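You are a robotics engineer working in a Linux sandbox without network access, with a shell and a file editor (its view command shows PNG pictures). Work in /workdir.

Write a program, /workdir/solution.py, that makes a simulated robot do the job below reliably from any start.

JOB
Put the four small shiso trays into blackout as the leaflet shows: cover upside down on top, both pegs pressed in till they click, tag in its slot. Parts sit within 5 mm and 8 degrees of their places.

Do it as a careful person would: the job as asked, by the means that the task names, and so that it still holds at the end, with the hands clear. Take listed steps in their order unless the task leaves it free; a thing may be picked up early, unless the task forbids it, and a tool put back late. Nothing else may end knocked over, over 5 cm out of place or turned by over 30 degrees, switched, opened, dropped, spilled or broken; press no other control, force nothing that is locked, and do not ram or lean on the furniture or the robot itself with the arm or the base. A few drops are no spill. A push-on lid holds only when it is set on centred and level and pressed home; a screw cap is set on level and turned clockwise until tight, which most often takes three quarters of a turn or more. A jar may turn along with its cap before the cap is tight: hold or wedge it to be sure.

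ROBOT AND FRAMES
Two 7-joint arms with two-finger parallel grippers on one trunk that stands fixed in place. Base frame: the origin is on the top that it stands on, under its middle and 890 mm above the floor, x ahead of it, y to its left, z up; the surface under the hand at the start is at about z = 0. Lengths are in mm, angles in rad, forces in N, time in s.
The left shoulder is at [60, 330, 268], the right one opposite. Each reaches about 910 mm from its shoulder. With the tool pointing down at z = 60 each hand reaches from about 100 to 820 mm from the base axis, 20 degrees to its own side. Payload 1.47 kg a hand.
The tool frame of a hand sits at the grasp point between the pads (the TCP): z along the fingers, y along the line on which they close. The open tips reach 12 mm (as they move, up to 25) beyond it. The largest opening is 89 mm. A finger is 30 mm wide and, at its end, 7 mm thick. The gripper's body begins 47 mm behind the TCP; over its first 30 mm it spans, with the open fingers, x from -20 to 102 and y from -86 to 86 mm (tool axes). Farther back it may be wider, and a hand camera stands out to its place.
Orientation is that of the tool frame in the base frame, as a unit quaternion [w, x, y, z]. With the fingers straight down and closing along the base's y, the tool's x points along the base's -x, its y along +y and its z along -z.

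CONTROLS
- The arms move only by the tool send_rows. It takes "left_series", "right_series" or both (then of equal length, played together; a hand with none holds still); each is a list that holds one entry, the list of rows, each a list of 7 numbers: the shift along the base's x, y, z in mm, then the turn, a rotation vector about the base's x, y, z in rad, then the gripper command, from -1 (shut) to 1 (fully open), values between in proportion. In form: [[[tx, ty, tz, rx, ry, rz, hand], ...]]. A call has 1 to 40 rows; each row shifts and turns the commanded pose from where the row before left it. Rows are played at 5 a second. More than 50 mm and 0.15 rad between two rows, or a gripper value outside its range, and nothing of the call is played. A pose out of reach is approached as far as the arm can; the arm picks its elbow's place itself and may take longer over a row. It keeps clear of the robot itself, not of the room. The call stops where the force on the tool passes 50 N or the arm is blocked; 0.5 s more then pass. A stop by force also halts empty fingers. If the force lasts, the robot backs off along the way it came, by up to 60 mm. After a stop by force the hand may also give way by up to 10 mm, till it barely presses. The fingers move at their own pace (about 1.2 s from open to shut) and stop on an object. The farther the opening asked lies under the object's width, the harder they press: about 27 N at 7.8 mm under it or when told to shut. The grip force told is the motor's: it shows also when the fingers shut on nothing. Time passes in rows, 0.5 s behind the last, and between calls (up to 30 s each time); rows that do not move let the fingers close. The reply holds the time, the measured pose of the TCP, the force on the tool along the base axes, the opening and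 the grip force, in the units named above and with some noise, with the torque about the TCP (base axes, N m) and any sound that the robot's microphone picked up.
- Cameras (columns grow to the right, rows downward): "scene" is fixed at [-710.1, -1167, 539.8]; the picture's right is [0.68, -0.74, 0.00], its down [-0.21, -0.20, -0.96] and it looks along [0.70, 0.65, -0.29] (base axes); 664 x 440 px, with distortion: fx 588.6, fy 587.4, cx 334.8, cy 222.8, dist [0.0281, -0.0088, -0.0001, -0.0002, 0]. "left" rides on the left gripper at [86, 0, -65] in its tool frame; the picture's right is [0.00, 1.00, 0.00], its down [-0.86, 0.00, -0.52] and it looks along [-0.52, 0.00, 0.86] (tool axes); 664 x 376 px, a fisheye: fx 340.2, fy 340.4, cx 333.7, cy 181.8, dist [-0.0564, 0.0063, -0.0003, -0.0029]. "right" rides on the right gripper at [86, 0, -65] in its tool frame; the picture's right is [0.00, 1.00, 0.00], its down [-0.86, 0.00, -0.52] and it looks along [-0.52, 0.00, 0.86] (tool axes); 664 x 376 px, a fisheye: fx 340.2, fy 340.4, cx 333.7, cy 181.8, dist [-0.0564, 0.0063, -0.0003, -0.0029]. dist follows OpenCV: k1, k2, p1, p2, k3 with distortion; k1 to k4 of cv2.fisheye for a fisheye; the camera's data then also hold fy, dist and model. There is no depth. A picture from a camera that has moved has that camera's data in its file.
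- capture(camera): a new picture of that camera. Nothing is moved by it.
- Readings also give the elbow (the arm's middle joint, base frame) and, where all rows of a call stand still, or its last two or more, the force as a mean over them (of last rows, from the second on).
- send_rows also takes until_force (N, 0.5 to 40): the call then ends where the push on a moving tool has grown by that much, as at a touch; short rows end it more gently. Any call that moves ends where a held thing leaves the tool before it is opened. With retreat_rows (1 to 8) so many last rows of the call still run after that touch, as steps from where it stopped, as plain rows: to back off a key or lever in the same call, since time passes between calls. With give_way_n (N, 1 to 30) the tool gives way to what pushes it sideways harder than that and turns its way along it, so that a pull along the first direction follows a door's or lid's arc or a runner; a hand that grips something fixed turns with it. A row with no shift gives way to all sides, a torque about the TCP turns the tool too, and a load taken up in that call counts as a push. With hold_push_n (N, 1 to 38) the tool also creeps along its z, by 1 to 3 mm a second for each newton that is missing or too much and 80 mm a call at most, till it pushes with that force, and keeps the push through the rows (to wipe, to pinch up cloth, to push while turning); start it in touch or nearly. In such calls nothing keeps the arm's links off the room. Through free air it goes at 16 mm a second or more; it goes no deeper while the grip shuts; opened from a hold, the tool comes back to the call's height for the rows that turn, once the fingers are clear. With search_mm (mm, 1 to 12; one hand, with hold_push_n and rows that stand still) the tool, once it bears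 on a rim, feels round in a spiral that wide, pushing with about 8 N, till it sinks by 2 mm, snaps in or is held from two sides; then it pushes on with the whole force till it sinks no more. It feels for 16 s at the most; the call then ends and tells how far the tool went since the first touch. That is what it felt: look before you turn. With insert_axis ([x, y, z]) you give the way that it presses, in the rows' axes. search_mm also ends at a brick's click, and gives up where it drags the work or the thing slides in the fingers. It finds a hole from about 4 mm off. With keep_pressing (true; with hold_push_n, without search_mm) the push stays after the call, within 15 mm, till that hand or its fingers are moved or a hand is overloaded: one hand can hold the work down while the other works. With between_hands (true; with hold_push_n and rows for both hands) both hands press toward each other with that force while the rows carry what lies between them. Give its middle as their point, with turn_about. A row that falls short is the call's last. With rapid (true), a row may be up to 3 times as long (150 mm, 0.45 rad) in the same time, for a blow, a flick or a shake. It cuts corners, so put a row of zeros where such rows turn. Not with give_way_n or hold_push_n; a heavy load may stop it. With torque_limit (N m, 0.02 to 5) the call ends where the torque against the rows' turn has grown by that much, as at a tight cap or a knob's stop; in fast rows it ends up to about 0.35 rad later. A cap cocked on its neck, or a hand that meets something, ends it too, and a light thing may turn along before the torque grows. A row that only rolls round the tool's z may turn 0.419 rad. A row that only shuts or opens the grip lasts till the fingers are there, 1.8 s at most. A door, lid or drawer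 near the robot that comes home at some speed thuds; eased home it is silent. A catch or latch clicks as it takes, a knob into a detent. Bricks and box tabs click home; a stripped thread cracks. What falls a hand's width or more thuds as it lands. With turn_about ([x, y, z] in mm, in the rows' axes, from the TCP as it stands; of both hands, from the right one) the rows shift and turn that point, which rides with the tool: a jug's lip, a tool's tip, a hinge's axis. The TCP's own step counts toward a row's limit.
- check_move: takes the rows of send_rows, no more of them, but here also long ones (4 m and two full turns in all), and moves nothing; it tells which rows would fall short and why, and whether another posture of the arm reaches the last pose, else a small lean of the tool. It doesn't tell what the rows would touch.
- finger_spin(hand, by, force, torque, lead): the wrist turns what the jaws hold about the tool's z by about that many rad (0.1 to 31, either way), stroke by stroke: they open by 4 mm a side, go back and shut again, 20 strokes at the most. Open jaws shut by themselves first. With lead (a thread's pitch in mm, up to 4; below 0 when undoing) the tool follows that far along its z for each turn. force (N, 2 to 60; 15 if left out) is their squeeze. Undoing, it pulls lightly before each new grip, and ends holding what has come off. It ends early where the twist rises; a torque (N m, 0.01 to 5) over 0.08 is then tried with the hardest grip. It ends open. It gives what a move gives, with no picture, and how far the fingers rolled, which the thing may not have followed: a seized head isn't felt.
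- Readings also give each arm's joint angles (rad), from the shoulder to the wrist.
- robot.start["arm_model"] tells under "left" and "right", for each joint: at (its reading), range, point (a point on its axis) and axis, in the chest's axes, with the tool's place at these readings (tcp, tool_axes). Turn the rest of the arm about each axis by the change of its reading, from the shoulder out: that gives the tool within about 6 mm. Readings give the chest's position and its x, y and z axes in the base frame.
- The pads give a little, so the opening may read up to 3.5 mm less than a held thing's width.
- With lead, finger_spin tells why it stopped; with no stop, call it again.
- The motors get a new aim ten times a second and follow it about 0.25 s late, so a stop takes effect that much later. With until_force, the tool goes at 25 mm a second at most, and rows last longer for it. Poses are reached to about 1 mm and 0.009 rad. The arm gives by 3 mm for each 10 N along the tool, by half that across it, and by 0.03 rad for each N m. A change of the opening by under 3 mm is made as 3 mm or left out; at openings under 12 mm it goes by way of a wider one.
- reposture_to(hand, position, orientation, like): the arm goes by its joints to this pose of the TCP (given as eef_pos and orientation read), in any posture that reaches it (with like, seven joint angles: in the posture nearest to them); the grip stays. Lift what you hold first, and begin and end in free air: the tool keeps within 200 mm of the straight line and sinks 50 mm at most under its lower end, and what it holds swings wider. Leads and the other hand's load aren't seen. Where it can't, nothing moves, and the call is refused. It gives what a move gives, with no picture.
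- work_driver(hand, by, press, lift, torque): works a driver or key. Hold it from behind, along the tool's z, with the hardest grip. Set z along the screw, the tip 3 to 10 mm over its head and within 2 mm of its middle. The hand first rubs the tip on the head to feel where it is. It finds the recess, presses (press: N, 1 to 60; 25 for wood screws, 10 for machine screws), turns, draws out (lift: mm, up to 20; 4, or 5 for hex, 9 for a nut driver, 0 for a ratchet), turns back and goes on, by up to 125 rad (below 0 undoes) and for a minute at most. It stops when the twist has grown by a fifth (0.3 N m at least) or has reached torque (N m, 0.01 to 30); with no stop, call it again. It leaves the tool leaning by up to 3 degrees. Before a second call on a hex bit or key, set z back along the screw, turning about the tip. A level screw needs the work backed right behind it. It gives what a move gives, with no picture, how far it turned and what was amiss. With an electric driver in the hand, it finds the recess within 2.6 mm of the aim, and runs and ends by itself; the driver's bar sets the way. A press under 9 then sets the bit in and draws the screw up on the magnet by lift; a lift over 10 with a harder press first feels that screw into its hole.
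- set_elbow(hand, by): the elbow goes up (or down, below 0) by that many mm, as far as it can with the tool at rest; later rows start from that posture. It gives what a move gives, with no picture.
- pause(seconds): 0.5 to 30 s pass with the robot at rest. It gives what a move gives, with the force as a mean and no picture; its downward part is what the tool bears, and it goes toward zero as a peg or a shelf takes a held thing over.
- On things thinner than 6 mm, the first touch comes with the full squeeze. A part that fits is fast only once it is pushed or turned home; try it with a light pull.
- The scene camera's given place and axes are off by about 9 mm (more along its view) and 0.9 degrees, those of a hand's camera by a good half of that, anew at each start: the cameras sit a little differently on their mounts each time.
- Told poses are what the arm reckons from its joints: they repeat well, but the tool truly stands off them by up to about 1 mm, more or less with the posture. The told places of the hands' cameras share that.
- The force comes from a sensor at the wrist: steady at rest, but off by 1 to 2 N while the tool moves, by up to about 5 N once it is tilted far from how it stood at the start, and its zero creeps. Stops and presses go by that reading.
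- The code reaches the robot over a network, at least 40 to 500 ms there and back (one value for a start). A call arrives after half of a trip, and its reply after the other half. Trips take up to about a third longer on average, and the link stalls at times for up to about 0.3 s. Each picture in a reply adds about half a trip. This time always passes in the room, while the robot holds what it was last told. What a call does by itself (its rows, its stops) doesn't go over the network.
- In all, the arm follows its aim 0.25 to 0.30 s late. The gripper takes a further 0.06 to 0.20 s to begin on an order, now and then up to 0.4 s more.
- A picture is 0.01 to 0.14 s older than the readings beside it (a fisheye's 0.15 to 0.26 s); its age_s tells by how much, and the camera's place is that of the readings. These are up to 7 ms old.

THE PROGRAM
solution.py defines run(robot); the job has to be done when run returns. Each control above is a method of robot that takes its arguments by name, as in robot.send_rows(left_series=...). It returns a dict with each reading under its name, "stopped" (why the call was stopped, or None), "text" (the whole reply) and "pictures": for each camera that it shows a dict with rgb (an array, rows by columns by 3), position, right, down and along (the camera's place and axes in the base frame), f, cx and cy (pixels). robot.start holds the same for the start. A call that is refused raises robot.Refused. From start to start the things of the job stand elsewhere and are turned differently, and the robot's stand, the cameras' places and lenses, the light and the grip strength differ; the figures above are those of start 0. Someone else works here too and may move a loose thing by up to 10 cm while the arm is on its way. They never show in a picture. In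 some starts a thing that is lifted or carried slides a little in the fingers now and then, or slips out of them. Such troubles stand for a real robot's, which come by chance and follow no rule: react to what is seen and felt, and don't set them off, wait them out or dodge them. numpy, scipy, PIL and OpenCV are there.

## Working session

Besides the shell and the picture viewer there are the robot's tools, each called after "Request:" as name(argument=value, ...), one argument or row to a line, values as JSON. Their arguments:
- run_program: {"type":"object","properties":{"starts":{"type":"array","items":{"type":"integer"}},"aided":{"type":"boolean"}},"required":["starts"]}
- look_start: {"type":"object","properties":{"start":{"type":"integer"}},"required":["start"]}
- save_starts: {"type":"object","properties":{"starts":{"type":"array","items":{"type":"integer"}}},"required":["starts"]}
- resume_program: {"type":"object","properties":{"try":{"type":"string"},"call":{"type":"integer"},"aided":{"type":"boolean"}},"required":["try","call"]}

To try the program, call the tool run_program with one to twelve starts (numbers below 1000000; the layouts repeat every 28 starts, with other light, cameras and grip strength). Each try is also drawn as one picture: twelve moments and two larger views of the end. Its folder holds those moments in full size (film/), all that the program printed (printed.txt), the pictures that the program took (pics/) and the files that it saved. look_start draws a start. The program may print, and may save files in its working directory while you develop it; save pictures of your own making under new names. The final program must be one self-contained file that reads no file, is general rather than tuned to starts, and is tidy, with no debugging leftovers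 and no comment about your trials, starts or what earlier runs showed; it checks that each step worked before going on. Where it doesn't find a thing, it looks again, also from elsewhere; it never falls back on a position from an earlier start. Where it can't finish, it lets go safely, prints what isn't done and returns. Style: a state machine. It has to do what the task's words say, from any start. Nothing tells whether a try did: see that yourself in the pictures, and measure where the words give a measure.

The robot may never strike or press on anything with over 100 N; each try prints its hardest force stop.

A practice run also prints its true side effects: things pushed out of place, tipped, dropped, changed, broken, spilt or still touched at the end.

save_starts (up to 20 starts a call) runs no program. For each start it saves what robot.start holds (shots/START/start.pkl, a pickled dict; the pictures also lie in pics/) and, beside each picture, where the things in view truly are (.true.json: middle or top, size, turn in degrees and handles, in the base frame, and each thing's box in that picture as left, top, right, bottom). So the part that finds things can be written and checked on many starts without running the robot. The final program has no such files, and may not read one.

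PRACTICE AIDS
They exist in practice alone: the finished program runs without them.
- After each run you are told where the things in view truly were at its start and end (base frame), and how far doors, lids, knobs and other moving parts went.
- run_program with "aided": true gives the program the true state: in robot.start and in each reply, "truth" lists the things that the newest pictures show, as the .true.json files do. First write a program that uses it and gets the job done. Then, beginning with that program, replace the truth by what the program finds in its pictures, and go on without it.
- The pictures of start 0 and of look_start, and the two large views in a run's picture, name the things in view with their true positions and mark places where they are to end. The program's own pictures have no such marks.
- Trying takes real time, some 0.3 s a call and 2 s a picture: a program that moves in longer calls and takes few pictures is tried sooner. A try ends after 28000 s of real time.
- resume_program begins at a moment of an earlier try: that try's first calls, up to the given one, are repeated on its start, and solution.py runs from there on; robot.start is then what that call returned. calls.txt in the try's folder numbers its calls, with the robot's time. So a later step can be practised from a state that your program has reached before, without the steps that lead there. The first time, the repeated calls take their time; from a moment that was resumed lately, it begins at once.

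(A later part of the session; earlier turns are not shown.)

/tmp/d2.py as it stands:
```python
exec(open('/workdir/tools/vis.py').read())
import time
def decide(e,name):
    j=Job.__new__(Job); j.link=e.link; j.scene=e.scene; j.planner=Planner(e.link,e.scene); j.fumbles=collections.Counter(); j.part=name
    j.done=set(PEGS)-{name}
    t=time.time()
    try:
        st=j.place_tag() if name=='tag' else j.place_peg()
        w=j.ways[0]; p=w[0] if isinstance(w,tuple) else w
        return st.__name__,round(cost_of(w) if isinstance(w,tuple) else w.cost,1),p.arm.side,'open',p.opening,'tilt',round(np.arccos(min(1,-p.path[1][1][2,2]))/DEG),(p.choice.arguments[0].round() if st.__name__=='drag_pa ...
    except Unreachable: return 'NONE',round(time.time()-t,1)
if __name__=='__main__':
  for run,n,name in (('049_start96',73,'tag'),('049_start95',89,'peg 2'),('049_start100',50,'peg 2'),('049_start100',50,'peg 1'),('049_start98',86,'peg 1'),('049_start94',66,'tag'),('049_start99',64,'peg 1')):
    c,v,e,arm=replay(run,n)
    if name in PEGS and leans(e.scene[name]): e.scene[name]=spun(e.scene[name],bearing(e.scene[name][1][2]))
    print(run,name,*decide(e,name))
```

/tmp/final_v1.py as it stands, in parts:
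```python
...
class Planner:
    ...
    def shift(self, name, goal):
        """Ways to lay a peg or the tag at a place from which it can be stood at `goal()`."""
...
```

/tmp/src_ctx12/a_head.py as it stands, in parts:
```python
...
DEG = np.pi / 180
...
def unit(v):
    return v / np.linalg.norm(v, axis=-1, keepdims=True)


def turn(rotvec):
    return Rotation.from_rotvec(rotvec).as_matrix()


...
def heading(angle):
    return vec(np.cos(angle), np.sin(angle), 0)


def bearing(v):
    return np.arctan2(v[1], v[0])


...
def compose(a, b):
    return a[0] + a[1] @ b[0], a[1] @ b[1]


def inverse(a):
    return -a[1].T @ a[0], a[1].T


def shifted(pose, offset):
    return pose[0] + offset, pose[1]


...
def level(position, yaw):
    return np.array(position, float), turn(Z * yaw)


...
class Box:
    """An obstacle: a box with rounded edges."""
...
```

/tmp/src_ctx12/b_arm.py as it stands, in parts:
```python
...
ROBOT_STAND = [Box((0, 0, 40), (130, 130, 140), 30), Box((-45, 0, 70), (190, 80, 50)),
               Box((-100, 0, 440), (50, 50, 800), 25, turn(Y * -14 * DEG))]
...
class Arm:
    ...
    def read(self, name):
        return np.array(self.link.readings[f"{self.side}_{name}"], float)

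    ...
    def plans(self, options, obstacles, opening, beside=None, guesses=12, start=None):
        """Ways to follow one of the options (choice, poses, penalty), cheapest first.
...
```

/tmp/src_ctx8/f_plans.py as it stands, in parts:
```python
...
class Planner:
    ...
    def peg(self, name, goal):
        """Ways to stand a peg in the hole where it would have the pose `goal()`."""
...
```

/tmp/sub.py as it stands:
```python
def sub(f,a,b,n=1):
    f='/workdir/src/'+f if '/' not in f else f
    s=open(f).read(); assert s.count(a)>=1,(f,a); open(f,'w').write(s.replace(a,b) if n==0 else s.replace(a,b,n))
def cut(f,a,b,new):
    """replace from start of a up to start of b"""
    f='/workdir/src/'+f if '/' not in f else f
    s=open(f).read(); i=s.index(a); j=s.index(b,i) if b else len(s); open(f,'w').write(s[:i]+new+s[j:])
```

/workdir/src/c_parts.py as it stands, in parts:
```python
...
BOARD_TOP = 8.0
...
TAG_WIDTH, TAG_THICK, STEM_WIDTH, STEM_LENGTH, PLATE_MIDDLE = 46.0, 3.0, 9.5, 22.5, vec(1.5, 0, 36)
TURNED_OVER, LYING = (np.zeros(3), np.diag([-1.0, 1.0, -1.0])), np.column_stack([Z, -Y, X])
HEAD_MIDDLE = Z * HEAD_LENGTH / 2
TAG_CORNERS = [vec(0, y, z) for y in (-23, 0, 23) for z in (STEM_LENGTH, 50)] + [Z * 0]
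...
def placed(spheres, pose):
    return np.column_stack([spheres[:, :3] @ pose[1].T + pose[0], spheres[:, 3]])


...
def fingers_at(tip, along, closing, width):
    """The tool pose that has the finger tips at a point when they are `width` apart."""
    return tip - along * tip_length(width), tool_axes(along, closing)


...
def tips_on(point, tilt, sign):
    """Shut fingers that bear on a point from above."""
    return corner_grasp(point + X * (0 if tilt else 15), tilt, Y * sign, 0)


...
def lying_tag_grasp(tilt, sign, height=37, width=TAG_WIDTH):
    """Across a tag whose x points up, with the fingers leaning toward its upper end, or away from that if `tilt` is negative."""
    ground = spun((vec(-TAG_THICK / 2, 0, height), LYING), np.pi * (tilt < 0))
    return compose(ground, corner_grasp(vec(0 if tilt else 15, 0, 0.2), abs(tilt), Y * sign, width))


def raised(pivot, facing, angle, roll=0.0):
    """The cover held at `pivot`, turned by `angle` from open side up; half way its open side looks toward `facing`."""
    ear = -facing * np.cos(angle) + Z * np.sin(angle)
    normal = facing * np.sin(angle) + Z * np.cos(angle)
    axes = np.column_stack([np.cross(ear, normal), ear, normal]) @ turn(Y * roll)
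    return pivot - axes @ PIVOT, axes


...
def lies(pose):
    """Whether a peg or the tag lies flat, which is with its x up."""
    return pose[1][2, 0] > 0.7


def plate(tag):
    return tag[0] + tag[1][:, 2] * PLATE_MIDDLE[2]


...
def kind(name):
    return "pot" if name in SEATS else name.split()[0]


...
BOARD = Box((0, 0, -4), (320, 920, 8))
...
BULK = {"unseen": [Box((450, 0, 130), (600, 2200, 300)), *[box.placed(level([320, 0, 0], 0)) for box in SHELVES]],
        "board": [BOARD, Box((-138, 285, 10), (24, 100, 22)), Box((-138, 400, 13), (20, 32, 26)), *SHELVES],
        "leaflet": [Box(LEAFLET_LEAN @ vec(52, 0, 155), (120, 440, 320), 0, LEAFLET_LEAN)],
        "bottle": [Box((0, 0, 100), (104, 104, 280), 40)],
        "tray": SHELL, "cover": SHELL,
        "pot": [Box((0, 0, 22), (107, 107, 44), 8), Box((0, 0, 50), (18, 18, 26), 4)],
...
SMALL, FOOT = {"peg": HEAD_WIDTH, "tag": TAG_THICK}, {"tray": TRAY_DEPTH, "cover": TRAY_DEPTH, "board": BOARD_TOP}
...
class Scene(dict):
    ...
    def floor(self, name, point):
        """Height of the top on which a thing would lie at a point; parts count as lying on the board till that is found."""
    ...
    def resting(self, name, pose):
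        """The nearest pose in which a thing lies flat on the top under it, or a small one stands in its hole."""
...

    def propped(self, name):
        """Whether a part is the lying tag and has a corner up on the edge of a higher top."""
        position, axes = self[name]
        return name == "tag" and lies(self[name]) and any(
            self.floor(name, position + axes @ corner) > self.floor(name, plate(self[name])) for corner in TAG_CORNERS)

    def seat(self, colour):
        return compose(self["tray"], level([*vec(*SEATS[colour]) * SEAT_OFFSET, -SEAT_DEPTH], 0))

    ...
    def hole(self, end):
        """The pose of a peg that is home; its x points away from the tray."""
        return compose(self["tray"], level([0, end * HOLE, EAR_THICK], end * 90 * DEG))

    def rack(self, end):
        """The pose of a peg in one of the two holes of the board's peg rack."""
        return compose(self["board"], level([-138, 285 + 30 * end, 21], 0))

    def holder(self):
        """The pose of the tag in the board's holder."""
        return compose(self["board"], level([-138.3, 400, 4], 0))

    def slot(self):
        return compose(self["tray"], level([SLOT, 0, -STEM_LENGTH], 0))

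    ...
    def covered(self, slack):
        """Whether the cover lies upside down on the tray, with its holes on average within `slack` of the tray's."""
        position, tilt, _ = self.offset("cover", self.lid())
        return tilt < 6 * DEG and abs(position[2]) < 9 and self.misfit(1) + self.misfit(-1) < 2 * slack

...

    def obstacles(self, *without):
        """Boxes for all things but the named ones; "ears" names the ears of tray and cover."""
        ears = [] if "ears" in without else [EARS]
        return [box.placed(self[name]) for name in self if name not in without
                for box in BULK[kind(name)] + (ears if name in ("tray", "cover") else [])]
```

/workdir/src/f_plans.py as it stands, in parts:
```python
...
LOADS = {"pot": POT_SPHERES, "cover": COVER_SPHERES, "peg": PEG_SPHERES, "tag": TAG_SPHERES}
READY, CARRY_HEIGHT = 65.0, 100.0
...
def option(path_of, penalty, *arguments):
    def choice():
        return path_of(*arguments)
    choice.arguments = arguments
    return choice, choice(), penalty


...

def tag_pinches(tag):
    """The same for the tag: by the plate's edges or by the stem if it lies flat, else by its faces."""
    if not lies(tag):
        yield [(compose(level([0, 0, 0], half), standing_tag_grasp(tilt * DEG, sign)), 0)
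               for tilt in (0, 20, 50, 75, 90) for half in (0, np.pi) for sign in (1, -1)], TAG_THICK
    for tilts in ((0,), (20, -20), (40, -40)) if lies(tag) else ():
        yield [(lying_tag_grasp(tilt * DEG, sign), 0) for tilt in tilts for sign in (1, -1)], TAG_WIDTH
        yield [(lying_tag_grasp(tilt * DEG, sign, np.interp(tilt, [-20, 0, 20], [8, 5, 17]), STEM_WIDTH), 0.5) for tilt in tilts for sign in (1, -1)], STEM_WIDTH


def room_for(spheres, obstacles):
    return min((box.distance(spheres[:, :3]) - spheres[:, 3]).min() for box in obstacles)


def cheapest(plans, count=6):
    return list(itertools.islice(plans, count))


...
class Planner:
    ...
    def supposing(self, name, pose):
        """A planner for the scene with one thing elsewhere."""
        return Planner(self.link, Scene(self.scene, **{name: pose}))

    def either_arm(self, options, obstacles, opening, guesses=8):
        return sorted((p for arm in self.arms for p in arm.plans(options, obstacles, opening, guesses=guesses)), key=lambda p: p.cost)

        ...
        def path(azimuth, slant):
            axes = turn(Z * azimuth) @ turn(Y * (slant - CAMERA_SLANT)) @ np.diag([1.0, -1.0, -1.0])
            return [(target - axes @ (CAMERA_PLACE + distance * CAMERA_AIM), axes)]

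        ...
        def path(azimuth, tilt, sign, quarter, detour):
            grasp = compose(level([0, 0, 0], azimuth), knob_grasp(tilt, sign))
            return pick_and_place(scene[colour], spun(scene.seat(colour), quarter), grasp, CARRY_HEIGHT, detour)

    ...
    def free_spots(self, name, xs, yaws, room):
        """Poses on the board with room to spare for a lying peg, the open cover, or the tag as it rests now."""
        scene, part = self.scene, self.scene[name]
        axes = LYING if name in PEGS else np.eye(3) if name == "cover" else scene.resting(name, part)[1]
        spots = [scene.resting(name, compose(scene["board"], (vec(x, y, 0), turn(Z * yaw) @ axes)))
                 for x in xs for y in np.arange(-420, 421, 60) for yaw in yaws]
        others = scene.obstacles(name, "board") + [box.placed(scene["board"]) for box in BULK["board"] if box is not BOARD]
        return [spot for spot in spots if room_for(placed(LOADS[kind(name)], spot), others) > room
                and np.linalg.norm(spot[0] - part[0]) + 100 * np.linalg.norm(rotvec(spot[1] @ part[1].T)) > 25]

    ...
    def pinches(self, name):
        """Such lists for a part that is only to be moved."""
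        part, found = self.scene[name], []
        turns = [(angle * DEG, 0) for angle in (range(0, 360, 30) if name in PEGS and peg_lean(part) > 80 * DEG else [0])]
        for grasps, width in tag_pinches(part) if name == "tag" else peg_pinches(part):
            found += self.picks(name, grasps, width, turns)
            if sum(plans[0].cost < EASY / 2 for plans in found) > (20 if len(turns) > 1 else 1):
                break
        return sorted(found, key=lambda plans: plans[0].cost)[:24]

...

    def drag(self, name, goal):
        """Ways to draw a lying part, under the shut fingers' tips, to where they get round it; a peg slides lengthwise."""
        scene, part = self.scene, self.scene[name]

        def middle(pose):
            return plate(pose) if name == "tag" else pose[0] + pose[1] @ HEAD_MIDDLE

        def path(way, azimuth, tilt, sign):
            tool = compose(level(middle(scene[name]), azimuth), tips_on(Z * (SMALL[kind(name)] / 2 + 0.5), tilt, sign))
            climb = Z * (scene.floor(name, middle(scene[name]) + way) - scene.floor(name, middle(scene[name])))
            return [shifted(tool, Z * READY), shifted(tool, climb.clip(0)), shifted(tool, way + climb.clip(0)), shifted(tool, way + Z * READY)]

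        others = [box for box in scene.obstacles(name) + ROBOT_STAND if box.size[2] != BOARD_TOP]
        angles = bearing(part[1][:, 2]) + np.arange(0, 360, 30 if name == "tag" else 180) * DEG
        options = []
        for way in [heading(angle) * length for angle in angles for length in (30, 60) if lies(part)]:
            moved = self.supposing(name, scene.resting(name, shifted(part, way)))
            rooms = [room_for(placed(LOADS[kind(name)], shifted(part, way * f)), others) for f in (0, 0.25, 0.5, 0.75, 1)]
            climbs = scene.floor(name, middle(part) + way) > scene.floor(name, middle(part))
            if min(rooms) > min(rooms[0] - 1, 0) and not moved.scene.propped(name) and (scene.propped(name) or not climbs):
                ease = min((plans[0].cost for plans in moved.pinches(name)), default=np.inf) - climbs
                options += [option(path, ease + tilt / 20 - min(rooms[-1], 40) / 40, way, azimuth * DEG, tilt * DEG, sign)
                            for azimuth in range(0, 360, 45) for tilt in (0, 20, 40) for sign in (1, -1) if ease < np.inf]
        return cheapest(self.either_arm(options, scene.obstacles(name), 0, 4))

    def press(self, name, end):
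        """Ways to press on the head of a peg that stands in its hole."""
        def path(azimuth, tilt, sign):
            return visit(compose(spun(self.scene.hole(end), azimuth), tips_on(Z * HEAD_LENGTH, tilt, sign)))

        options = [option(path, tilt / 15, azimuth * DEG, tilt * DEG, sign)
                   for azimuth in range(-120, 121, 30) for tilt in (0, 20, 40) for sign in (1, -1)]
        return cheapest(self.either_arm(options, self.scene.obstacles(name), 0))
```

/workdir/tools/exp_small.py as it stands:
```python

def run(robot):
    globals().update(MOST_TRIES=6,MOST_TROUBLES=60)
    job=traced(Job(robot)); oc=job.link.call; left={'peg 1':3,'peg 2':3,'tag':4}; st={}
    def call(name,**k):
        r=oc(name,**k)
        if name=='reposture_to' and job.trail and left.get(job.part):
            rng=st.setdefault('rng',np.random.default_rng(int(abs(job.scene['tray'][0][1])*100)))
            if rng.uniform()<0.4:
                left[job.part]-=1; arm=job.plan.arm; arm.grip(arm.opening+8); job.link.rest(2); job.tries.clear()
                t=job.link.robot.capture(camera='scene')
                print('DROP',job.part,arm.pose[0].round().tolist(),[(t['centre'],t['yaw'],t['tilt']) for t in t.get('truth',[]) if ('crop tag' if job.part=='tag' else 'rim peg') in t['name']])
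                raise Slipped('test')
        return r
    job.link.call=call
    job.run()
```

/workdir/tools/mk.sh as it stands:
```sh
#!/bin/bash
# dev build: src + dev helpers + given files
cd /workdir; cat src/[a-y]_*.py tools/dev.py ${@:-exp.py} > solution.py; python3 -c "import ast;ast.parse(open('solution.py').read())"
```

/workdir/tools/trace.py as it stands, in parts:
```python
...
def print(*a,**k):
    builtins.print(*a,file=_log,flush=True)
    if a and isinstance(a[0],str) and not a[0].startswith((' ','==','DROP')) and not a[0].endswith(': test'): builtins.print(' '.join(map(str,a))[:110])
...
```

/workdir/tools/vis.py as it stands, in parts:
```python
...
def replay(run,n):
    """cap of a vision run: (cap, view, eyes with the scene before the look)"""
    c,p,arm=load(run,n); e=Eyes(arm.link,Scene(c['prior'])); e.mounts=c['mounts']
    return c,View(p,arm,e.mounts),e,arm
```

```bash
cd /workdir && cat > /tmp/e2.py <<'E'
exec(open('/tmp/sub.py').read())
cut('f_plans.py','def tag_pinches(tag):','def room_for(','''def tag_pinches():
    """The same for the tag: by its faces, by the plate's edges or by the stem."""
    yield [(face_grasp(angle * DEG, sign), 0) for angle in range(0, 360, 30) for sign in (1, -1)], TAG_THICK
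    for tilts in ((0,), (20, -20), (40, -40)):
        yield [(lying_tag_grasp(tilt * DEG, sign), 0) for tilt in tilts for sign in (1, -1)], TAG_WIDTH
        yield [(lying_tag_grasp(tilt * DEG, sign, np.interp(tilt, [-20, 0, 20], [8, 5, 17]), STEM_WIDTH), 0.5) for tilt in tilts for sign in (1, -1)], STEM_WIDTH


''')
sub('f_plans.py','tag_pinches(part)','tag_pinches()')
sub('c_parts.py','def raised(pivot','''def face_grasp(angle, sign):
    """On the faces of the tag's plate, from any side."""
    along = Y * np.cos(angle) + Z * np.sin(angle)
    return fingers_at(Z * PLATE_MIDDLE[2] - along * 5 * abs(along[1]), along, X * sign, TAG_THICK)


def raised(pivot''')
sub('f_plans.py','> (20 if len(turns) > 1 else 1)','> (20 if len(turns) > 1 else 1)')
E
python3 /tmp/e2.py; cat > /tmp/d3.py <<'E'
exec(open('/tmp/d2.py').read().split("if __name__")[0])
import sys
# coverage: random poses in scenes in which the cover is on
kind_=sys.argv[1]; rng=np.random.default_rng(int(sys.argv[2])); N=int(sys.argv[3])
runs=sorted(glob.glob('/workdir/runs/044_start*')+glob.glob('/workdir/runs/049_start*'))
def body(name,pose):
    if name=='tag': return np.array([[*(pose[0]+pose[1]@c),1] for c in TAG_CORNERS])
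    return placed(np.array([(0,0,9,8.9),(0,0,3,6),(0,0,15,6),(0,0,-14,4.)]),pose)
res=collections.Counter()
for it in range(N):
    run=os.path.basename(runs[rng.integers(len(runs))]); n=len(glob.glob(f'/workdir/runs/{run}/cap_*'))
    c,v,e,arm=replay(run,n); s=e.scene
    if not s.covered(10): continue
    name='tag' if kind_=='tag' else 'peg 1'
    s['peg 2']=s.hole(1); s['peg 1']=s.hole(-1); s['tag']=s.holder()
    a,b=(s.holder(),s.slot()) if name=='tag' else (s.rack(-1),s.hole(-1))
    while True:
        p=a[0]+(b[0]-a[0])*rng.uniform(0,1)+rng.normal(0,1,3)*(45 if name=='tag' else 70); u=rng.uniform()
        ax=turn(Z*rng.uniform(0,6.3))@(LYING if u<0.8 else turn(X*90*DEG) if name=='tag' else TURNED_OVER[1])
        pose=s.resting(name,(p,ax)); others=[b_ for b_ in s.obstacles(name)+ROBOT_STAND+[Box((60,y,100),(120,120,300),55) for y in (330,-330)] if not(name=='tag' and b_.size[2]==8)]
        # slide on till it touches something
        if room_for(body(name,pose),others)<-0.3: continue
        d=heading(rng.uniform(0,6.3))*2
        for k in range(int(rng.uniform(0,30))):
            q=s.resting(name,shifted(pose,d))
            if room_for(body(name,q),others)<-0.3 or abs(q[0][2]-pose[0][2])>1: break
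            pose=q
        break
    s[name]=pose; r=decide(e,name); res[r[0]]+=1
    print(run,'lies' if lies(pose) else 'odd',pose[0].round(),'board',compose(inverse(s['board']),pose)[0].round(),'tray',compose(inverse(s['tray']),pose)[0].round(),round(bearing(pose[1][:,2])/DEG),'room',round(room_for(body(name,pose),[b_ for b_ in others if b_.size[2]!=8])),*r,flush=True)
print(res)
E
python3 /tmp/d2.py; (python3 /tmp/d3.py tag 0 100 > /tmp/c_tag.txt 2>&1 & python3 /tmp/d3.py peg 0 100 > /tmp/c_peg.txt 2>&1; wait); grep -h "NONE\|drag\|Counter\|Error" /tmp/c_tag.txt /tmp/c_peg.txt
```

```text
049_start96 tag shift_part 0.8 left open 14.0 tilt 30  4.7
049_start95 peg 2 shift_part 1.8 right open 26.0 tilt 25  4.9
049_start100 peg 2 shift_part 1.5 right open 26.0 tilt 25  4.3
049_start100 peg 1 shift_part 1.5 right open 44.0 tilt 0  1.6
049_start98 peg 1 shift_part 2.6 right open 26.0 tilt 25  1.3
049_start94 tag drag_part 2.7 right open 0 tilt 40 [ 57. -18.   0.] 8.2
049_start99 peg 1 NONE 4.7
044_start66 lies [179. 156.  30.] board [-146.  357.   22.] tray [ 163. -334.  -18.] -97 room 0 drag_part -0.2 right open 0 tilt 0 [ 12. -28.   0.] 10.8
044_start61 lies [ 405. -245.   90.] board [ 80. -44.  81.] tray [ 90. -35.  41.] 63 room 0 drag_part 0.2 right open 0 tilt 0 [-27.  13.   0.] 11.3
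044_start57 lies [156.  18.   2.] board [-169.  218.   -7.] tray [ 184. -198.  -46.] -111 room 25 drag_part -0.1 right open 0 tilt 0 [ 28. -11.   0.] 13.4
049_start98 lies [ 186. -110.    2.] board [-140.   40.   -6.] tray [155. -21. -46.] -169 room 49 drag_part -0.2 left open 0 tilt 0 [ 20. -23.   0.] 8.8
044_start56 lies [ 45. -78.   2.] board [-275.  133.   -7.] tray [ 292. -116.  -46.] -86 room 13 drag_part 0.4 left open 0 tilt 0 [60.  4.  0.] 12.1
044_start58 lies [183. 225.   2.] board [-141.  365.   -7.] tray [ 157. -343.  -46.] 124 room 6 drag_part 2.8 right open 0 tilt 20 [  2. -30.   0.] 10.6
049_start99 lies [173. 111.   2.] board [-149.  304.   -7.] tray [ 163. -285.  -46.] -143 room 5 drag_part 0.7 right open 0 tilt 0 [-55.  23.   0.] 6.9
049_start99 lies [ 157. -126.    2.] board [-164.   67.   -7.] tray [179. -48. -46.] -104 room 54 drag_part 0.3 left open 0 tilt 0 [15. 58.  0.] 12.6
049_start94 lies [191. -74.   2.] board [-134.  127.   -7.] tray [ 149. -106.  -46.] 141 room 44 drag_part -0.2 left open 0 tilt 0 [ 5. 30.  0.] 11.2
044_start56 lies [144. -41.   2.] board [-176.  170.   -7.] tray [ 191. -153.  -46.] -63 room 45 NONE 14.5
044_start64 lies [145. 188.   2.] board [-174.  422.   -6.] tray [ 189. -402.  -47.] -66 room 5 NONE 10.9
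049_start96 lies [180. 259.  10.] board [-138.  383.    1.] tray [392.  24. -38.] -36 room 0 drag_part 1.0 right open 0 tilt 0 [60. -6.  0.] 5.7
044_start67 lies [197. 126.   2.] board [-129.  325.   -6.] tray [ 142. -303.  -46.] -159 room 4 drag_part 2.2 right open 0 tilt 20 [-59.   9.   0.] 2.3
044_start56 lies [ 190. -115.   10.] board [-130.   96.    1.] tray [147. -78. -38.] -153 room 38 drag_part -0.6 left open 0 tilt 0 [ 3. 60.  0.] 7.5
049_start95 lies [118. 145.   2.] board [-207.  345.   -6.] tray [ 222. -325.  -46.] -35 room 5 drag_part 0.6 right open 0 tilt 0 [-30.   2.   0.] 6.1
049_start99 lies [209. 132.  10.] board [-113.  325.    1.] tray [ 127. -306.  -38.] -63 room 2 drag_part 0.7 right open 0 tilt 0 [ 51. -32.   0.] 11.7
044_start57 lies [159. 116.   2.] board [-167.  316.   -7.] tray [ 182. -296.  -46.] -117 room 8 drag_part 0.2 right open 0 tilt 0 [-30.  -1.   0.] 7.6
044_start61 lies [ 371. -103.   10.] board [46. 98.  2.] tray [ 46. 105. -38.] 56 room 1 NONE 8.7
044_start56 lies [ 190. -139.   10.] board [-130.   72.    1.] tray [147. -54. -38.] -152 room 38 drag_part -0.4 left open 0 tilt 0 [ 2. 60.  0.] 7.5
044_start67 odd [197. -28.  31.] board [-129.  172.   23.] tray [ 144. -149.  -17.] -61 room 0 NONE 1.5
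044_start67 lies [ 165. -152.    2.] board [-161.   48.   -6.] tray [177. -25. -46.] 90 room 48 NONE 20.9
044_start59 lies [250. -25.  10.] board [-76. 176.   1.] tray [  91. -155.  -38.] -155 room 19 drag_part 0.8 right open 0 tilt 0 [34. 49.  0.] 13.0
044_start65 lies [ 226. -103.    9.] board [-100.   96.    1.] tray [114. -77. -39.] -118 room 1 NONE 8.3
049_start98 lies [150.  46.   2.] board [-175.  196.   -7.] tray [ 190. -177.  -46.] -104 room 46 drag_part -0.4 right open 0 tilt 0 [29. -7.  0.] 11.5
049_start94 lies [149. 139.   2.] board [-176.  339.   -7.] tray [ 190. -318.  -46.] -87 room 5 drag_part 0.3 right open 0 tilt 0 [-53.  27.   0.] 7.4
044_start56 lies [111. -21.   2.] board [-209.  189.   -7.] tray [ 225. -172.  -46.] 32 room 25 drag_part -0.3 left open 0 tilt 0 [ 31. -51.   0.] 8.6
044_start60 lies [ 317. -139.   89.] board [ -7. -39.  82.] tray [ 73. -11.  42.] -53 room 0 drag_part 0.4 right open 0 tilt 0 [-18.  24.   0.] 10.6
049_start95 lies [203. 151.  10.] board [-122.  351.    2.] tray [ 137. -331.  -38.] -50 room 0 drag_part 0.8 right open 0 tilt 0 [ 38. -46.   0.] 10.8
044_start66 lies [194. -13.   2.] board [-131.  187.   -7.] tray [ 147. -165.  -46.] -156 room 37 drag_part -0.3 right open 0 tilt 0 [30. -3.  0.] 10.6
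044_start65 lies [169.  14.   2.] board [-157.  213.   -7.] tray [ 171. -194.  -47.] 146 room 14 drag_part 0.7 right open 0 tilt 0 [-27.  54.   0.] 7.9
Counter({'shift_part': 41, 'drag_part': 24, 'insert_tag': 9, 'NONE': 6})
044_start57 lies [216. 132.  17.] board [-109.  332.    9.] tray [ 124. -312.  -31.] -138 room 0 drag_part 0.7 right open 0 tilt 0 [22. 20.  0.] 5.4
044_start63 lies [328. -57.  17.] board [  19. -151.    9.] tray [-124.  -39.  -31.] 159 room 2 NONE 5.6
044_start67 lies [318. -28.  17.] board [ -8. 172.   9.] tray [  23. -148.  -31.] 66 room 19 drag_part 1.9 right open 0 tilt 20 [24. 55.  0.] 4.9
049_start98 lies [216. 128.  17.] board [-109.  278.    9.] tray [ 123. -258.  -31.] 135 room 0 drag_part 0.4 right open 0 tilt 0 [ 21. -21.   0.] 5.1
049_start99 lies [ 475. -135.   17.] board [155.  59.   9.] tray [-140.  -39.  -31.] 54 room 9 NONE 5.8
044_start63 lies [371. 124.  17.] board [57. 31.  9.] tray [  44. -121.  -31.] -53 room 3 NONE 8.3
044_start61 lies [324. -83.  17.] board [ -1. 117.   9.] tray [ -3. 121. -31.] -157 room 0 NONE 6.8
049_start94 lies [306. -42.  17.] board [-19. 159.   9.] tray [  34. -137.  -31.] 168 room 19 drag_part 0.7 right open 0 tilt 0 [-59.  13.   0.] 7.4
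044_start59 lies [213. -91.  17.] board [-113.  110.    9.] tray [128. -89. -31.] 118 room 10 drag_part 2.4 left open 0 tilt 20 [-28.  53.   0.] 5.0
049_start96 lies [205. -17.  17.] board [-109.  107.    9.] tray [115.  28. -31.] 172 room 0 NONE 5.9
Counter({'shift_part': 38, 'peg_to_tray': 36, 'drag_part': 5, 'NONE': 5})
```

```bash
cd /workdir && cat > /tmp/e3.py <<'E'
exec(open('/tmp/sub.py').read())
cut('c_parts.py','    def propped(self, name):','    def seat(self','''    def ledge(self, name):
        """How high a corner of the lying tag is up on the edge of another top than that under its plate; 0 for a peg."""
        position, axes = self[name]
        corners = [position + axes @ corner for corner in TAG_CORNERS if name == "tag" and lies(self[name])]
        return max((self.floor(name, corner) - self.floor(name, plate(self[name])) for corner in corners), default=0)

''')
cut('f_plans.py','    def drag(self','    def press(self','''    def drag(self, name, goal):
        """Ways to draw a lying part, under the shut fingers' tips, to where they get round it; a peg slides lengthwise."""
        scene, part, ledge = self.scene, self.scene[name], max(self.scene.ledge(name), 0)

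        def path(way, lead, azimuth, tilt, sign):
            middle = plate(scene[name]) if name == "tag" else scene[name][0] + scene[name][1] @ HEAD_MIDDLE
            tool = compose(level(middle + unit(way) * lead, azimuth), tips_on(Z * (SMALL[kind(name)] / 2 + ledge + 0.5), tilt, sign))
            return [shifted(tool, Z * READY), tool, shifted(tool, way), shifted(tool, way + Z * READY)]

        others, options = scene.obstacles(name, "board") + scene.fittings() + ROBOT_STAND, []
        angles = bearing(part[1][:, 2]) + np.arange(0, 360, 30 if name == "tag" else 180) * DEG
        for way in [heading(angle) * length for angle in angles for length in (30, 60) if lies(part)]:
            moved = scene.resting(name, shifted(part, way))
            rooms = [room_for(placed(LOADS[kind(name)], shifted(part, way * f)), others) for f in (0, 0.25, 0.5, 0.75, 1)]
            onward, climb = self.supposing(name, moved), moved[0][2] - part[0][2]
            if min(rooms) > min(rooms[0] - 1, 0) and climb < ledge + 4 and onward.scene.ledge(name) <= 0:
                ease = min((plans[0].cost for plans in onward.pinches(name)), default=np.inf) - min(rooms[-1], 40) / 40 - climb / BOARD_TOP
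                options += [option(path, ease + tilt / 20 + lead / 20, way, lead, azimuth * DEG, tilt * DEG, sign) for lead in (0, 11)
                            for azimuth in range(0, 360, 45) for tilt in (0, 20, 40) for sign in (1, -1) if ease < np.inf]
        return cheapest(self.either_arm(options, scene.obstacles(name), 0, 3))

''')
sub('f_plans.py','scene.obstacles(name, "board") + [box.placed(scene["board"]) for box in BULK["board"] if box is not BOARD]','scene.obstacles(name, "board") + scene.fittings()')
sub('c_parts.py','    def obstacles(self, *without):','''    def fittings(self):
        """The board's boxes without the board itself."""
        return [box.placed(self["board"]) for box in BULK["board"] if box is not BOARD]

    def obstacles(self, *without):''')
sub('g_job.py','scene.propped(name)','scene.ledge(name) > 0')
E
python3 /tmp/e3.py; (python3 /tmp/d3.py tag 0 100 > /tmp/c_tag.txt 2>&1 & python3 /tmp/d3.py peg 0 100 > /tmp/c_peg.txt 2>&1; wait); grep -h "NONE\|Counter\|Error" /tmp/c_tag.txt /tmp/c_peg.txt; awk '{print $NF}' /tmp/c_tag.txt | sort -n | tail -3
```

```text
044_start67 odd [197. -28.  31.] board [-129.  172.   23.] tray [ 144. -149.  -17.] -61 room 0 NONE 1.6
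044_start65 lies [ 226. -103.    9.] board [-100.   96.    1.] tray [114. -77. -39.] -118 room 1 NONE 7.6
Counter({'shift_part': 41, 'drag_part': 28, 'insert_tag': 9, 'NONE': 2})
044_start63 lies [328. -57.  17.] board [  19. -151.    9.] tray [-124.  -39.  -31.] 159 room 2 NONE 5.9
049_start99 lies [ 475. -135.   17.] board [155.  59.   9.] tray [-140.  -39.  -31.] 54 room 9 NONE 7.1
044_start63 lies [371. 124.  17.] board [57. 31.  9.] tray [  44. -121.  -31.] -53 room 3 NONE 6.8
044_start61 lies [324. -83.  17.] board [ -1. 117.   9.] tray [ -3. 121. -31.] -157 room 0 NONE 6.7
049_start96 lies [205. -17.  17.] board [-109.  107.    9.] tray [115.  28. -31.] 172 room 0 NONE 6.1
Counter({'shift_part': 38, 'peg_to_tray': 36, 'drag_part': 5, 'NONE': 5})
14.6
14.6
16.0
```

```bash
cd /workdir && sed -i "s/left={'peg 1':3,'peg 2':3,'tag':4}/left={'peg 1':1,'peg 2':1,'tag':6}/; s/rng.uniform()<0.4/rng.uniform()<(0.55 if job.part=='tag' else 0.4)/" tools/exp_small.py && tools/mk.sh tools/trace.py tools/trace_eyes.py tools/exp_small.py
```

```text
(no output)
```

Request:
run_program(
  starts=[106,107,108,109,110,111,112,113],
  aided=true,
)

```text
start 106: the program ran to its end; ended at 1793 s after 1192 calls; force stops 1, the hardest at 50 N; side effects: none; picture: runs/051_start106/film.png
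truly, at the start (base frame, mm): square watering tray middle [331.0, -180.0, 28.0], turned -90.0 degrees; small shiso tray middle [291.0, 243.0, 40.0], turned 177.0 degrees; small shiso tray middle [423.0, 55.0, 40.0], turned 0.0 degrees; small shiso tray middle [285.0, 55.0, 40.0], turned 91.0 degrees; small shiso tray middle [478.0, 192.0, 40.0], turned -162.0 degrees; square cover tray middle [288.0, -493.0, 28.0], turned -167.0 degrees; crop tag middle [187.0, 200.0, 37.0], turned -90.0 degrees; rim peg middle [180.0, -52.0, 17.0], turned -63.0 degrees; rim peg middle [200.0, 26.0, 17.0], turned -91.0 degrees; blackout leaflet middle [605.0, -201.0, 133.0], turned -90.0 degrees; misting bottle trigger middle [269.0, 358.0, 184.0], turned to -0.0 degrees (shut 0.0, open 20.0); tray work board middle [325.0, -200.0, 17.0], turned -90.0 degrees; misting bottle middle [239.0, 363.0, 114.0], turned 170.0 degrees
truly, at the end (base frame, mm): square watering tray middle [333.0, -180.0, 28.0], turned -90.0 degrees; square cover tray middle [342.0, -180.0, 68.0], turned 90.0 degrees; crop tag middle [176.0, 320.0, 2.0], turned -179.0 degrees; rim peg middle [342.0, -46.0, 54.0], turned 84.0 degrees; rim peg middle [342.0, -314.0, 54.0], turned -147.0 degrees; misting bottle trigger middle [269.0, 358.0, 184.0], turned to -0.0 degrees (shut 0.0, open 20.0); misting bottle middle [239.0, 364.0, 114.0], turned 170.0 degrees
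truly, parts that move: misting bottle trigger turns from 0 (shut) to 20 (open) degrees: -0 at the start, -0 to -0 on the way, -0 at the end
drag_part: stopped in row 5 (left hand): the force on the tool passed its limit at 50 N (the readings are from
place_tag: no way to take tag
recover: no clear way for tag
recover: no clear way for tag
place_tag: no way to take tag
recover: no clear way for tag
recover: no clear way for tag
recover: no clear way for tag
recover: no clear way for tag
place_tag: no way to take tag
place_tag: no way to take tag
recover: no clear way for tag
recover: no clear way for tag
recover: no clear way for tag
recover: no clear way for tag
recover: no clear way for tag
recover: no clear way for tag
place_tag: no way to take tag
recover: no clear way for tag
recover: no clear way for tag
place_tag: no way to take tag
recover: no clear way for tag
Not done: tag

start 107: the program ran to its end; ended at 2088 s after 1133 calls; force stops 0; side effects: none; picture: runs/051_start107/film.png
truly, at the start (base frame, mm): square watering tray middle [326.0, -77.0, 28.0], turned -90.0 degrees; small shiso tray middle [281.0, 298.0, 40.0], turned -91.0 degrees; small shiso tray middle [418.0, 158.0, 40.0], turned 0.0 degrees; small shiso tray middle [280.0, 158.0, 40.0], turned 91.0 degrees; small shiso tray middle [458.0, 373.0, 38.0], turned -172.0 degrees; square cover tray middle [307.0, -500.0, 28.0], turned -173.0 degrees; crop tag middle [183.0, 304.0, 37.0], turned -90.0 degrees; rim peg middle [131.0, 63.0, 9.0], turned 12.0 degrees; rim peg middle [182.0, 111.0, 17.0], turned -47.0 degrees; misting bottle trigger middle [269.0, 458.0, 184.0], turned to -0.0 degrees (shut 0.0, open 20.0); blackout leaflet middle [595.0, -100.0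, 133.0], turned -90.0 degrees; misting bottle middle [239.0, 463.0, 114.0], turned 170.0 degrees; tray work board middle [319.0, -97.0, 17.0], turned -90.0 degrees
truly, at the end (base frame, mm): square watering tray middle [326.0, -76.0, 28.0], turned -91.0 degrees; square cover tray middle [334.0, -76.0, 68.0], turned -91.0 degrees; crop tag middle [198.0, -123.0, 26.0], turned -1.0 degrees; rim peg middle [333.0, -210.0, 54.0], turned 79.0 degrees; rim peg middle [336.0, 58.0, 54.0], turned 175.0 degrees; misting bottle trigger middle [269.0, 458.0, 184.0], turned to -0.0 degrees (shut 0.0, open 20.0); misting bottle middle [239.0, 463.0, 114.0], turned 170.0 degrees; blackout leaflet middle [595.0, -100.0, 133.0], turned -90.0 degrees; tray work board middle [319.0, -97.0, 17.0], turned -90.0 degrees
truly, parts that move: misting bottle trigger turns from 0 (shut) to 20 (open) degrees: -0 at the start, -0 to -0 on the way, -0 at the end
seat_pot: the fingers missed blue, 0 mm apart
place_tag: no way to take tag
place_tag: no way to take tag
Not done: tag

start 108: the program ran to its end; ended at 1463 s after 883 calls; force stops 0; side effects: none; picture: runs/051_start108/film.png
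truly, at the start (base frame, mm): square watering tray middle [331.0, -180.0, 28.0], turned -90.0 degrees; small shiso tray middle [285.0, 195.0, 40.0], turned -91.0 degrees; small shiso tray middle [423.0, 55.0, 40.0], turned 0.0 degrees; small shiso tray middle [296.0, 42.0, 40.0], turned -172.0 degrees; small shiso tray middle [450.0, 254.0, 40.0], turned 140.0 degrees; square cover tray middle [338.0, -572.0, 28.0], turned -79.0 degrees; crop tag middle [187.0, 200.0, 37.0], turned -90.0 degrees; rim peg middle [181.0, 19.0, 17.0], turned -143.0 degrees; rim peg middle [178.0, -194.0, 17.0], turned 36.0 degrees; misting bottle trigger middle [269.0, 358.0, 184.0], turned to -0.0 degrees (shut 0.0, open 20.0); tray work board middle [325.0, -200.0, 17.0], turned -90.0 degrees; misting bottle middle [239.0, 363.0, 114.0], turned 170.0 degrees; blackout leaflet middle [601.0, -215.0, 133.0], turned -91.0 degrees
truly, at the end (base frame, mm): square watering tray middle [331.0, -179.0, 28.0], turned -89.0 degrees; square cover tray middle [340.0, -179.0, 68.0], turned -89.0 degrees; crop tag middle [209.0, -180.0, 51.0], turned -90.0 degrees; rim peg middle [342.0, -313.0, 54.0], turned -83.0 degrees; rim peg middle [339.0, -45.0, 54.0], turned -15.0 degrees
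truly, parts that move: misting bottle trigger turns from 0 (shut) to 20 (open) degrees: -0 at the start, -0 to -0 on the way, -0 at the end
lay_cover: stopped in row 36 (right hand): the held thing left the tool; the commanded pose is now the measure
shift_part: the way has to be planned anew
shift_part: stopped (right hand): the held thing left the tool; the commanded pose is now the measured one
shift_part: the fingers missed tag, 0 mm apart
insert_tag: stopped (right hand): the held thing left the tool; the commanded pose is now the measured one
shift_part: stopped (right hand): the held thing left the tool; the commanded pose is now the measured one
shift_part: stopped (right hand): the held thing left the tool; the commanded pose is now the measured one
shift_part: stopped (right hand): the held thing left the tool; the commanded pose is now the measured one
The blackout set is complete.

start 109: the program ran to its end; ended at 1187 s after 580 calls; force stops 0; side effects: none; picture: runs/051_start109/film.png
truly, at the start (base frame, mm): square watering tray middle [331.0, 220.0, 28.0], turned -90.0 degrees; small shiso tray middle [285.0, 595.0, 40.0], turned -91.0 degrees; small shiso tray middle [426.0, 441.0, 40.0], turned -97.0 degrees; small shiso tray middle [285.0, 455.0, 40.0], turned 91.0 degrees; small shiso tray middle [452.0, 610.0, 40.0], turned -56.0 degrees; square cover tray middle [247.0, -114.0, 28.0], turned -170.0 degrees; crop tag middle [187.0, 600.0, 37.0], turned -90.0 degrees; rim peg middle [187.0, 515.0, 29.0], turned -90.0 degrees; rim peg middle [187.0, 455.0, 29.0], turned -90.0 degrees; misting bottle trigger middle [269.0, 758.0, 184.0], turned to -0.0 degrees (shut 0.0, open 20.0); misting bottle middle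 [239.0, 763.0, 114.0], turned 170.0 degrees; blackout leaflet middle [595.0, 200.0, 133.0], turned -90.0 degrees; tray work board middle [325.0, 200.0, 17.0], turned -90.0 degrees
truly, at the end (base frame, mm): square watering tray middle [331.0, 219.0, 28.0], turned -89.0 degrees; square cover tray middle [340.0, 219.0, 68.0], turned 91.0 degrees; crop tag middle [185.0, 599.0, 37.0], turned -90.0 degrees; rim peg middle [341.0, 85.0, 54.0], turned -154.0 degrees; rim peg middle [396.0, 340.0, 17.0], turned 70.0 degrees; blackout leaflet middle [595.0, 200.0, 133.0], turned -90.0 degrees; tray work board middle [324.0, 200.0, 17.0], turned -90.0 degrees; misting bottle trigger middle [269.0, 758.0, 184.0], turned to -0.0 degrees (shut 0.0, open 20.0)
truly, parts that move: misting bottle trigger turns from 0 (shut) to 20 (open) degrees: -0 at the start, -0 to -0 on the way, -0 at the end
seat_pot: stopped in row 5 (left hand): the held thing left the tool; the commanded pose is now the measured o
place_peg: no way to take peg 2
place_peg: no way to take peg 2
place_peg: no way to take peg 2
place_peg: no way to take peg 2
place_peg: no way to take peg 2
place_peg: no way to take peg 2
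Not done: peg 2, tag

start 110: the program ran to its end; ended at 959 s after 594 calls; force stops 0; side effects: none; picture: runs/051_start110/film.png
truly, at the start (base frame, mm): square watering tray middle [273.0, -150.0, 28.0], turned 177.0 degrees; small shiso tray middle [283.0, 250.0, 40.0], turned -91.0 degrees; small shiso tray middle [422.0, 110.0, 40.0], turned 0.0 degrees; small shiso tray middle [284.0, 110.0, 40.0], turned 91.0 degrees; small shiso tray middle [459.0, 275.0, 40.0], turned -149.0 degrees; square cover tray middle [327.0, -539.0, 28.0], turned -8.0 degrees; crop tag middle [185.0, 255.0, 37.0], turned -90.0 degrees; rim peg middle [191.0, 52.0, 17.0], turned -117.0 degrees; rim peg middle [209.0, 166.0, 17.0], turned -17.0 degrees; blackout leaflet middle [595.0, -100.0, 133.0], turned -90.0 degrees; misting bottle trigger middle [269.0, 458.0, 184.0], turned to -0.0 degrees (shut 0.0, open 20.0); misting bottle middle [239.0, 463.0, 114.0], turned 170.0 degrees; tray work board middle [324.0, -145.0, 17.0], turned -90.0 degrees
truly, at the end (base frame, mm): square watering tray middle [274.0, -149.0, 28.0], turned 178.0 degrees; square cover tray middle [273.0, -158.0, 68.0], turned 178.0 degrees; crop tag middle [278.0, -28.0, 51.0], turned 178.0 degrees; rim peg middle [139.0, -153.0, 54.0], turned -175.0 degrees; rim peg middle [407.0, -163.0, 54.0], turned 110.0 degrees; misting bottle trigger middle [269.0, 458.0, 184.0], turned to -0.0 degrees (shut 0.0, open 20.0); misting bottle middle [239.0, 463.0, 114.0], turned 170.0 degrees
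truly, parts that move: misting bottle trigger turns from 0 (shut) to 20 (open) degrees: -0 at the start, -0 to -0 on the way, -0 at the end
peg_to_tray: the way has to be planned anew
The blackout set is complete.

start 111: the program ran to its end; ended at 1395 s after 825 calls; force stops 0; side effects: none; picture: runs/051_start111/film.png
truly, at the start (base frame, mm): square watering tray middle [331.0, -130.0, 28.0], turned -90.0 degrees; small shiso tray middle [285.0, 245.0, 40.0], turned -91.0 degrees; small shiso tray middle [463.0, 135.0, 40.0], turned -2.0 degrees; small shiso tray middle [285.0, 105.0, 40.0], turned 91.0 degrees; small shiso tray middle [492.0, 277.0, 39.0], turned -155.0 degrees; square cover tray middle [309.0, -434.0, 28.0], turned 179.0 degrees; crop tag middle [187.0, 250.0, 37.0], turned -90.0 degrees; rim peg middle [190.0, 63.0, 17.0], turned -107.0 degrees; rim peg middle [219.0, 107.0, 17.0], turned -22.0 degrees; misting bottle trigger middle [269.0, 408.0, 184.0], turned to -0.0 degrees (shut 0.0, open 20.0); blackout leaflet middle [595.0, -150.0, 133.0], turned -90.0 degrees; tray work board middle [325.0, -150.0, 17.0], turned -90.0 degrees; misting bottle middle [239.0, 413.0, 114.0], turned 170.0 degrees
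truly, at the end (base frame, mm): square watering tray middle [331.0, -130.0, 28.0], turned -90.0 degrees; small shiso tray middle [395.0, -75.0, 46.0], turned -90.0 degrees; small shiso tray middle [285.0, -75.0, 46.0], turned 0.0 degrees; small shiso tray middle [395.0, -186.0, 46.0], turned 90.0 degrees; small shiso tray middle [286.0, -185.0, 46.0], turned -180.0 degrees; square cover tray middle [309.0, -434.0, 28.0], turned 179.0 degrees; crop tag middle [187.0, 250.0, 37.0], turned -90.0 degrees; rim peg middle [190.0, 63.0, 17.0], turned -107.0 degrees; rim peg middle [219.0, 107.0, 17.0], turned -22.0 degrees; misting bottle trigger middle [269.0, 408.0, 184.0], turned to -0.0 degrees (shut 0.0, open 20.0); blackout leaflet middle [595.0, -150.0, 133.0], turned -90.0 degrees; misting bottle middle [239.0, 413.0, 114.0], turned 170.0 degrees
truly, parts that move: misting bottle trigger turns from 0 (shut) to 20 (open) degrees: -0 at the start, -0 to -0 on the way, -0 at the end
seat_pot: stopped in row 5 (right hand): the held thing left the tool; the commanded pose is now the measured 
Not done: orange, cover, peg 1, peg 2, tag

start 112: the program ran to its end; ended at 815 s after 400 calls; force stops 0; side effects: none; picture: runs/051_start112/film.png
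truly, at the start (base frame, mm): square watering tray middle [326.0, -191.0, 28.0], turned -90.0 degrees; small shiso tray middle [280.0, 184.0, 40.0], turned -91.0 degrees; small shiso tray middle [418.0, 44.0, 40.0], turned 0.0 degrees; small shiso tray middle [280.0, 44.0, 40.0], turned 91.0 degrees; small shiso tray middle [479.0, 182.0, 40.0], turned 108.0 degrees; square cover tray middle [295.0, -588.0, 28.0], turned -157.0 degrees; crop tag middle [182.0, 189.0, 37.0], turned -90.0 degrees; rim peg middle [185.0, -7.0, 17.0], turned 174.0 degrees; rim peg middle [209.0, 110.0, 17.0], turned -83.0 degrees; misting bottle trigger middle [269.0, 358.0, 184.0], turned to -0.0 degrees (shut 0.0, open 20.0); blackout leaflet middle [595.0, -203.0, 133.0], turned -91.0 degrees; tray work board middle [319.0, -211.0, 17.0], turned -90.0 degrees; misting bottle middle [239.0, 363.0, 114.0], turned 170.0 degrees; seven-vane rotor middle [404.0, 245.0, -133.0], turned -90.0 degrees; thumb nut middle [509.0, 280.0, -140.0], turned -90.0 degrees; fan work board middle [464.0, 65.0, -148.0], turned -90.0 degrees
truly, at the end (base frame, mm): square watering tray middle [326.0, -191.0, 28.0], turned -90.0 degrees; small shiso tray middle [280.0, -136.0, 46.0], turned 0.0 degrees; small shiso tray middle [388.0, -246.0, 46.0], turned 90.0 degrees; small shiso tray middle [279.0, -246.0, 46.0], turned 89.0 degrees; square cover tray middle [329.0, -190.0, 68.0], turned 87.0 degrees; crop tag middle [182.0, 189.0, 37.0], turned -90.0 degrees; rim peg middle [351.0, -42.0, 17.0], turned 26.0 degrees; rim peg middle [490.0, -277.0, 9.0], turned 0.0 degrees; blackout leaflet middle [596.0, -203.0, 133.0], turned -91.0 degrees; tray work board middle [319.0, -211.0, 17.0],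 turned -90.0 degrees
truly, parts that move: misting bottle trigger turns from 0 (shut) to 20 (open) degrees: -0 at the start, -0 to -0 on the way, -0 at the end
seat_pot: stopped in row 6 (right hand): the held thing left the tool; the commanded pose is now the measured 
seat_pot: stopped in row 6 (right hand): the held thing left the tool; the commanded pose is now the measured 
place_peg: no way to take peg 2
place_peg: no way to take peg 2
place_peg: no way to take peg 2
place_peg: no way to take peg 2
place_peg: no way to take peg 2
Not done: peg 1, peg 2, tag

start 113: the program ran to its end; ended at 1348 s after 748 calls; force stops 0; side effects: none; picture: runs/051_start113/film.png
truly, at the start (base frame, mm): square watering tray middle [331.0, -180.0, 28.0], turned -90.0 degrees; small shiso tray middle [285.0, 195.0, 40.0], turned -91.0 degrees; small shiso tray middle [423.0, 55.0, 40.0], turned 0.0 degrees; small shiso tray middle [285.0, 55.0, 40.0], turned 91.0 degrees; small shiso tray middle [499.0, 314.0, 32.0], turned 169.0 degrees; square cover tray middle [284.0, -564.0, 28.0], turned -22.0 degrees; crop tag middle [187.0, 200.0, 37.0], turned -90.0 degrees; rim peg middle [171.0, 19.0, 17.0], turned 18.0 degrees; rim peg middle [185.0, 145.0, 17.0], turned 152.0 degrees; misting bottle trigger middle [269.0, 358.0, 184.0], turned to -0.0 degrees (shut 0.0, open 20.0); blackout leaflet middle [595.0, -200.0, 133.0], turned -90.0 degrees; tray work board middle [325.0, -200.0, 17.0], turned -90.0 degrees; misting bottle middle [239.0, 363.0, 114.0], turned 170.0 degrees
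truly, at the end (base frame, mm): square watering tray middle [333.0, -180.0, 28.0], turned -90.0 degrees; square cover tray middle [342.0, -180.0, 68.0], turned 90.0 degrees; crop tag middle [211.0, -180.0, 51.0], turned 91.0 degrees; rim peg middle [341.0, -46.0, 54.0], turned -153.0 degrees; rim peg middle [341.0, -314.0, 55.0], turned 60.0 degrees
truly, parts that move: misting bottle trigger turns from 0 (shut) to 20 (open) degrees: -0 at the start, -0 to -0 on the way, -0 at the end
seat_pot: the fingers missed pink, 0 mm apart
shift_part: the way has to be planned anew
The blackout set is complete.
```

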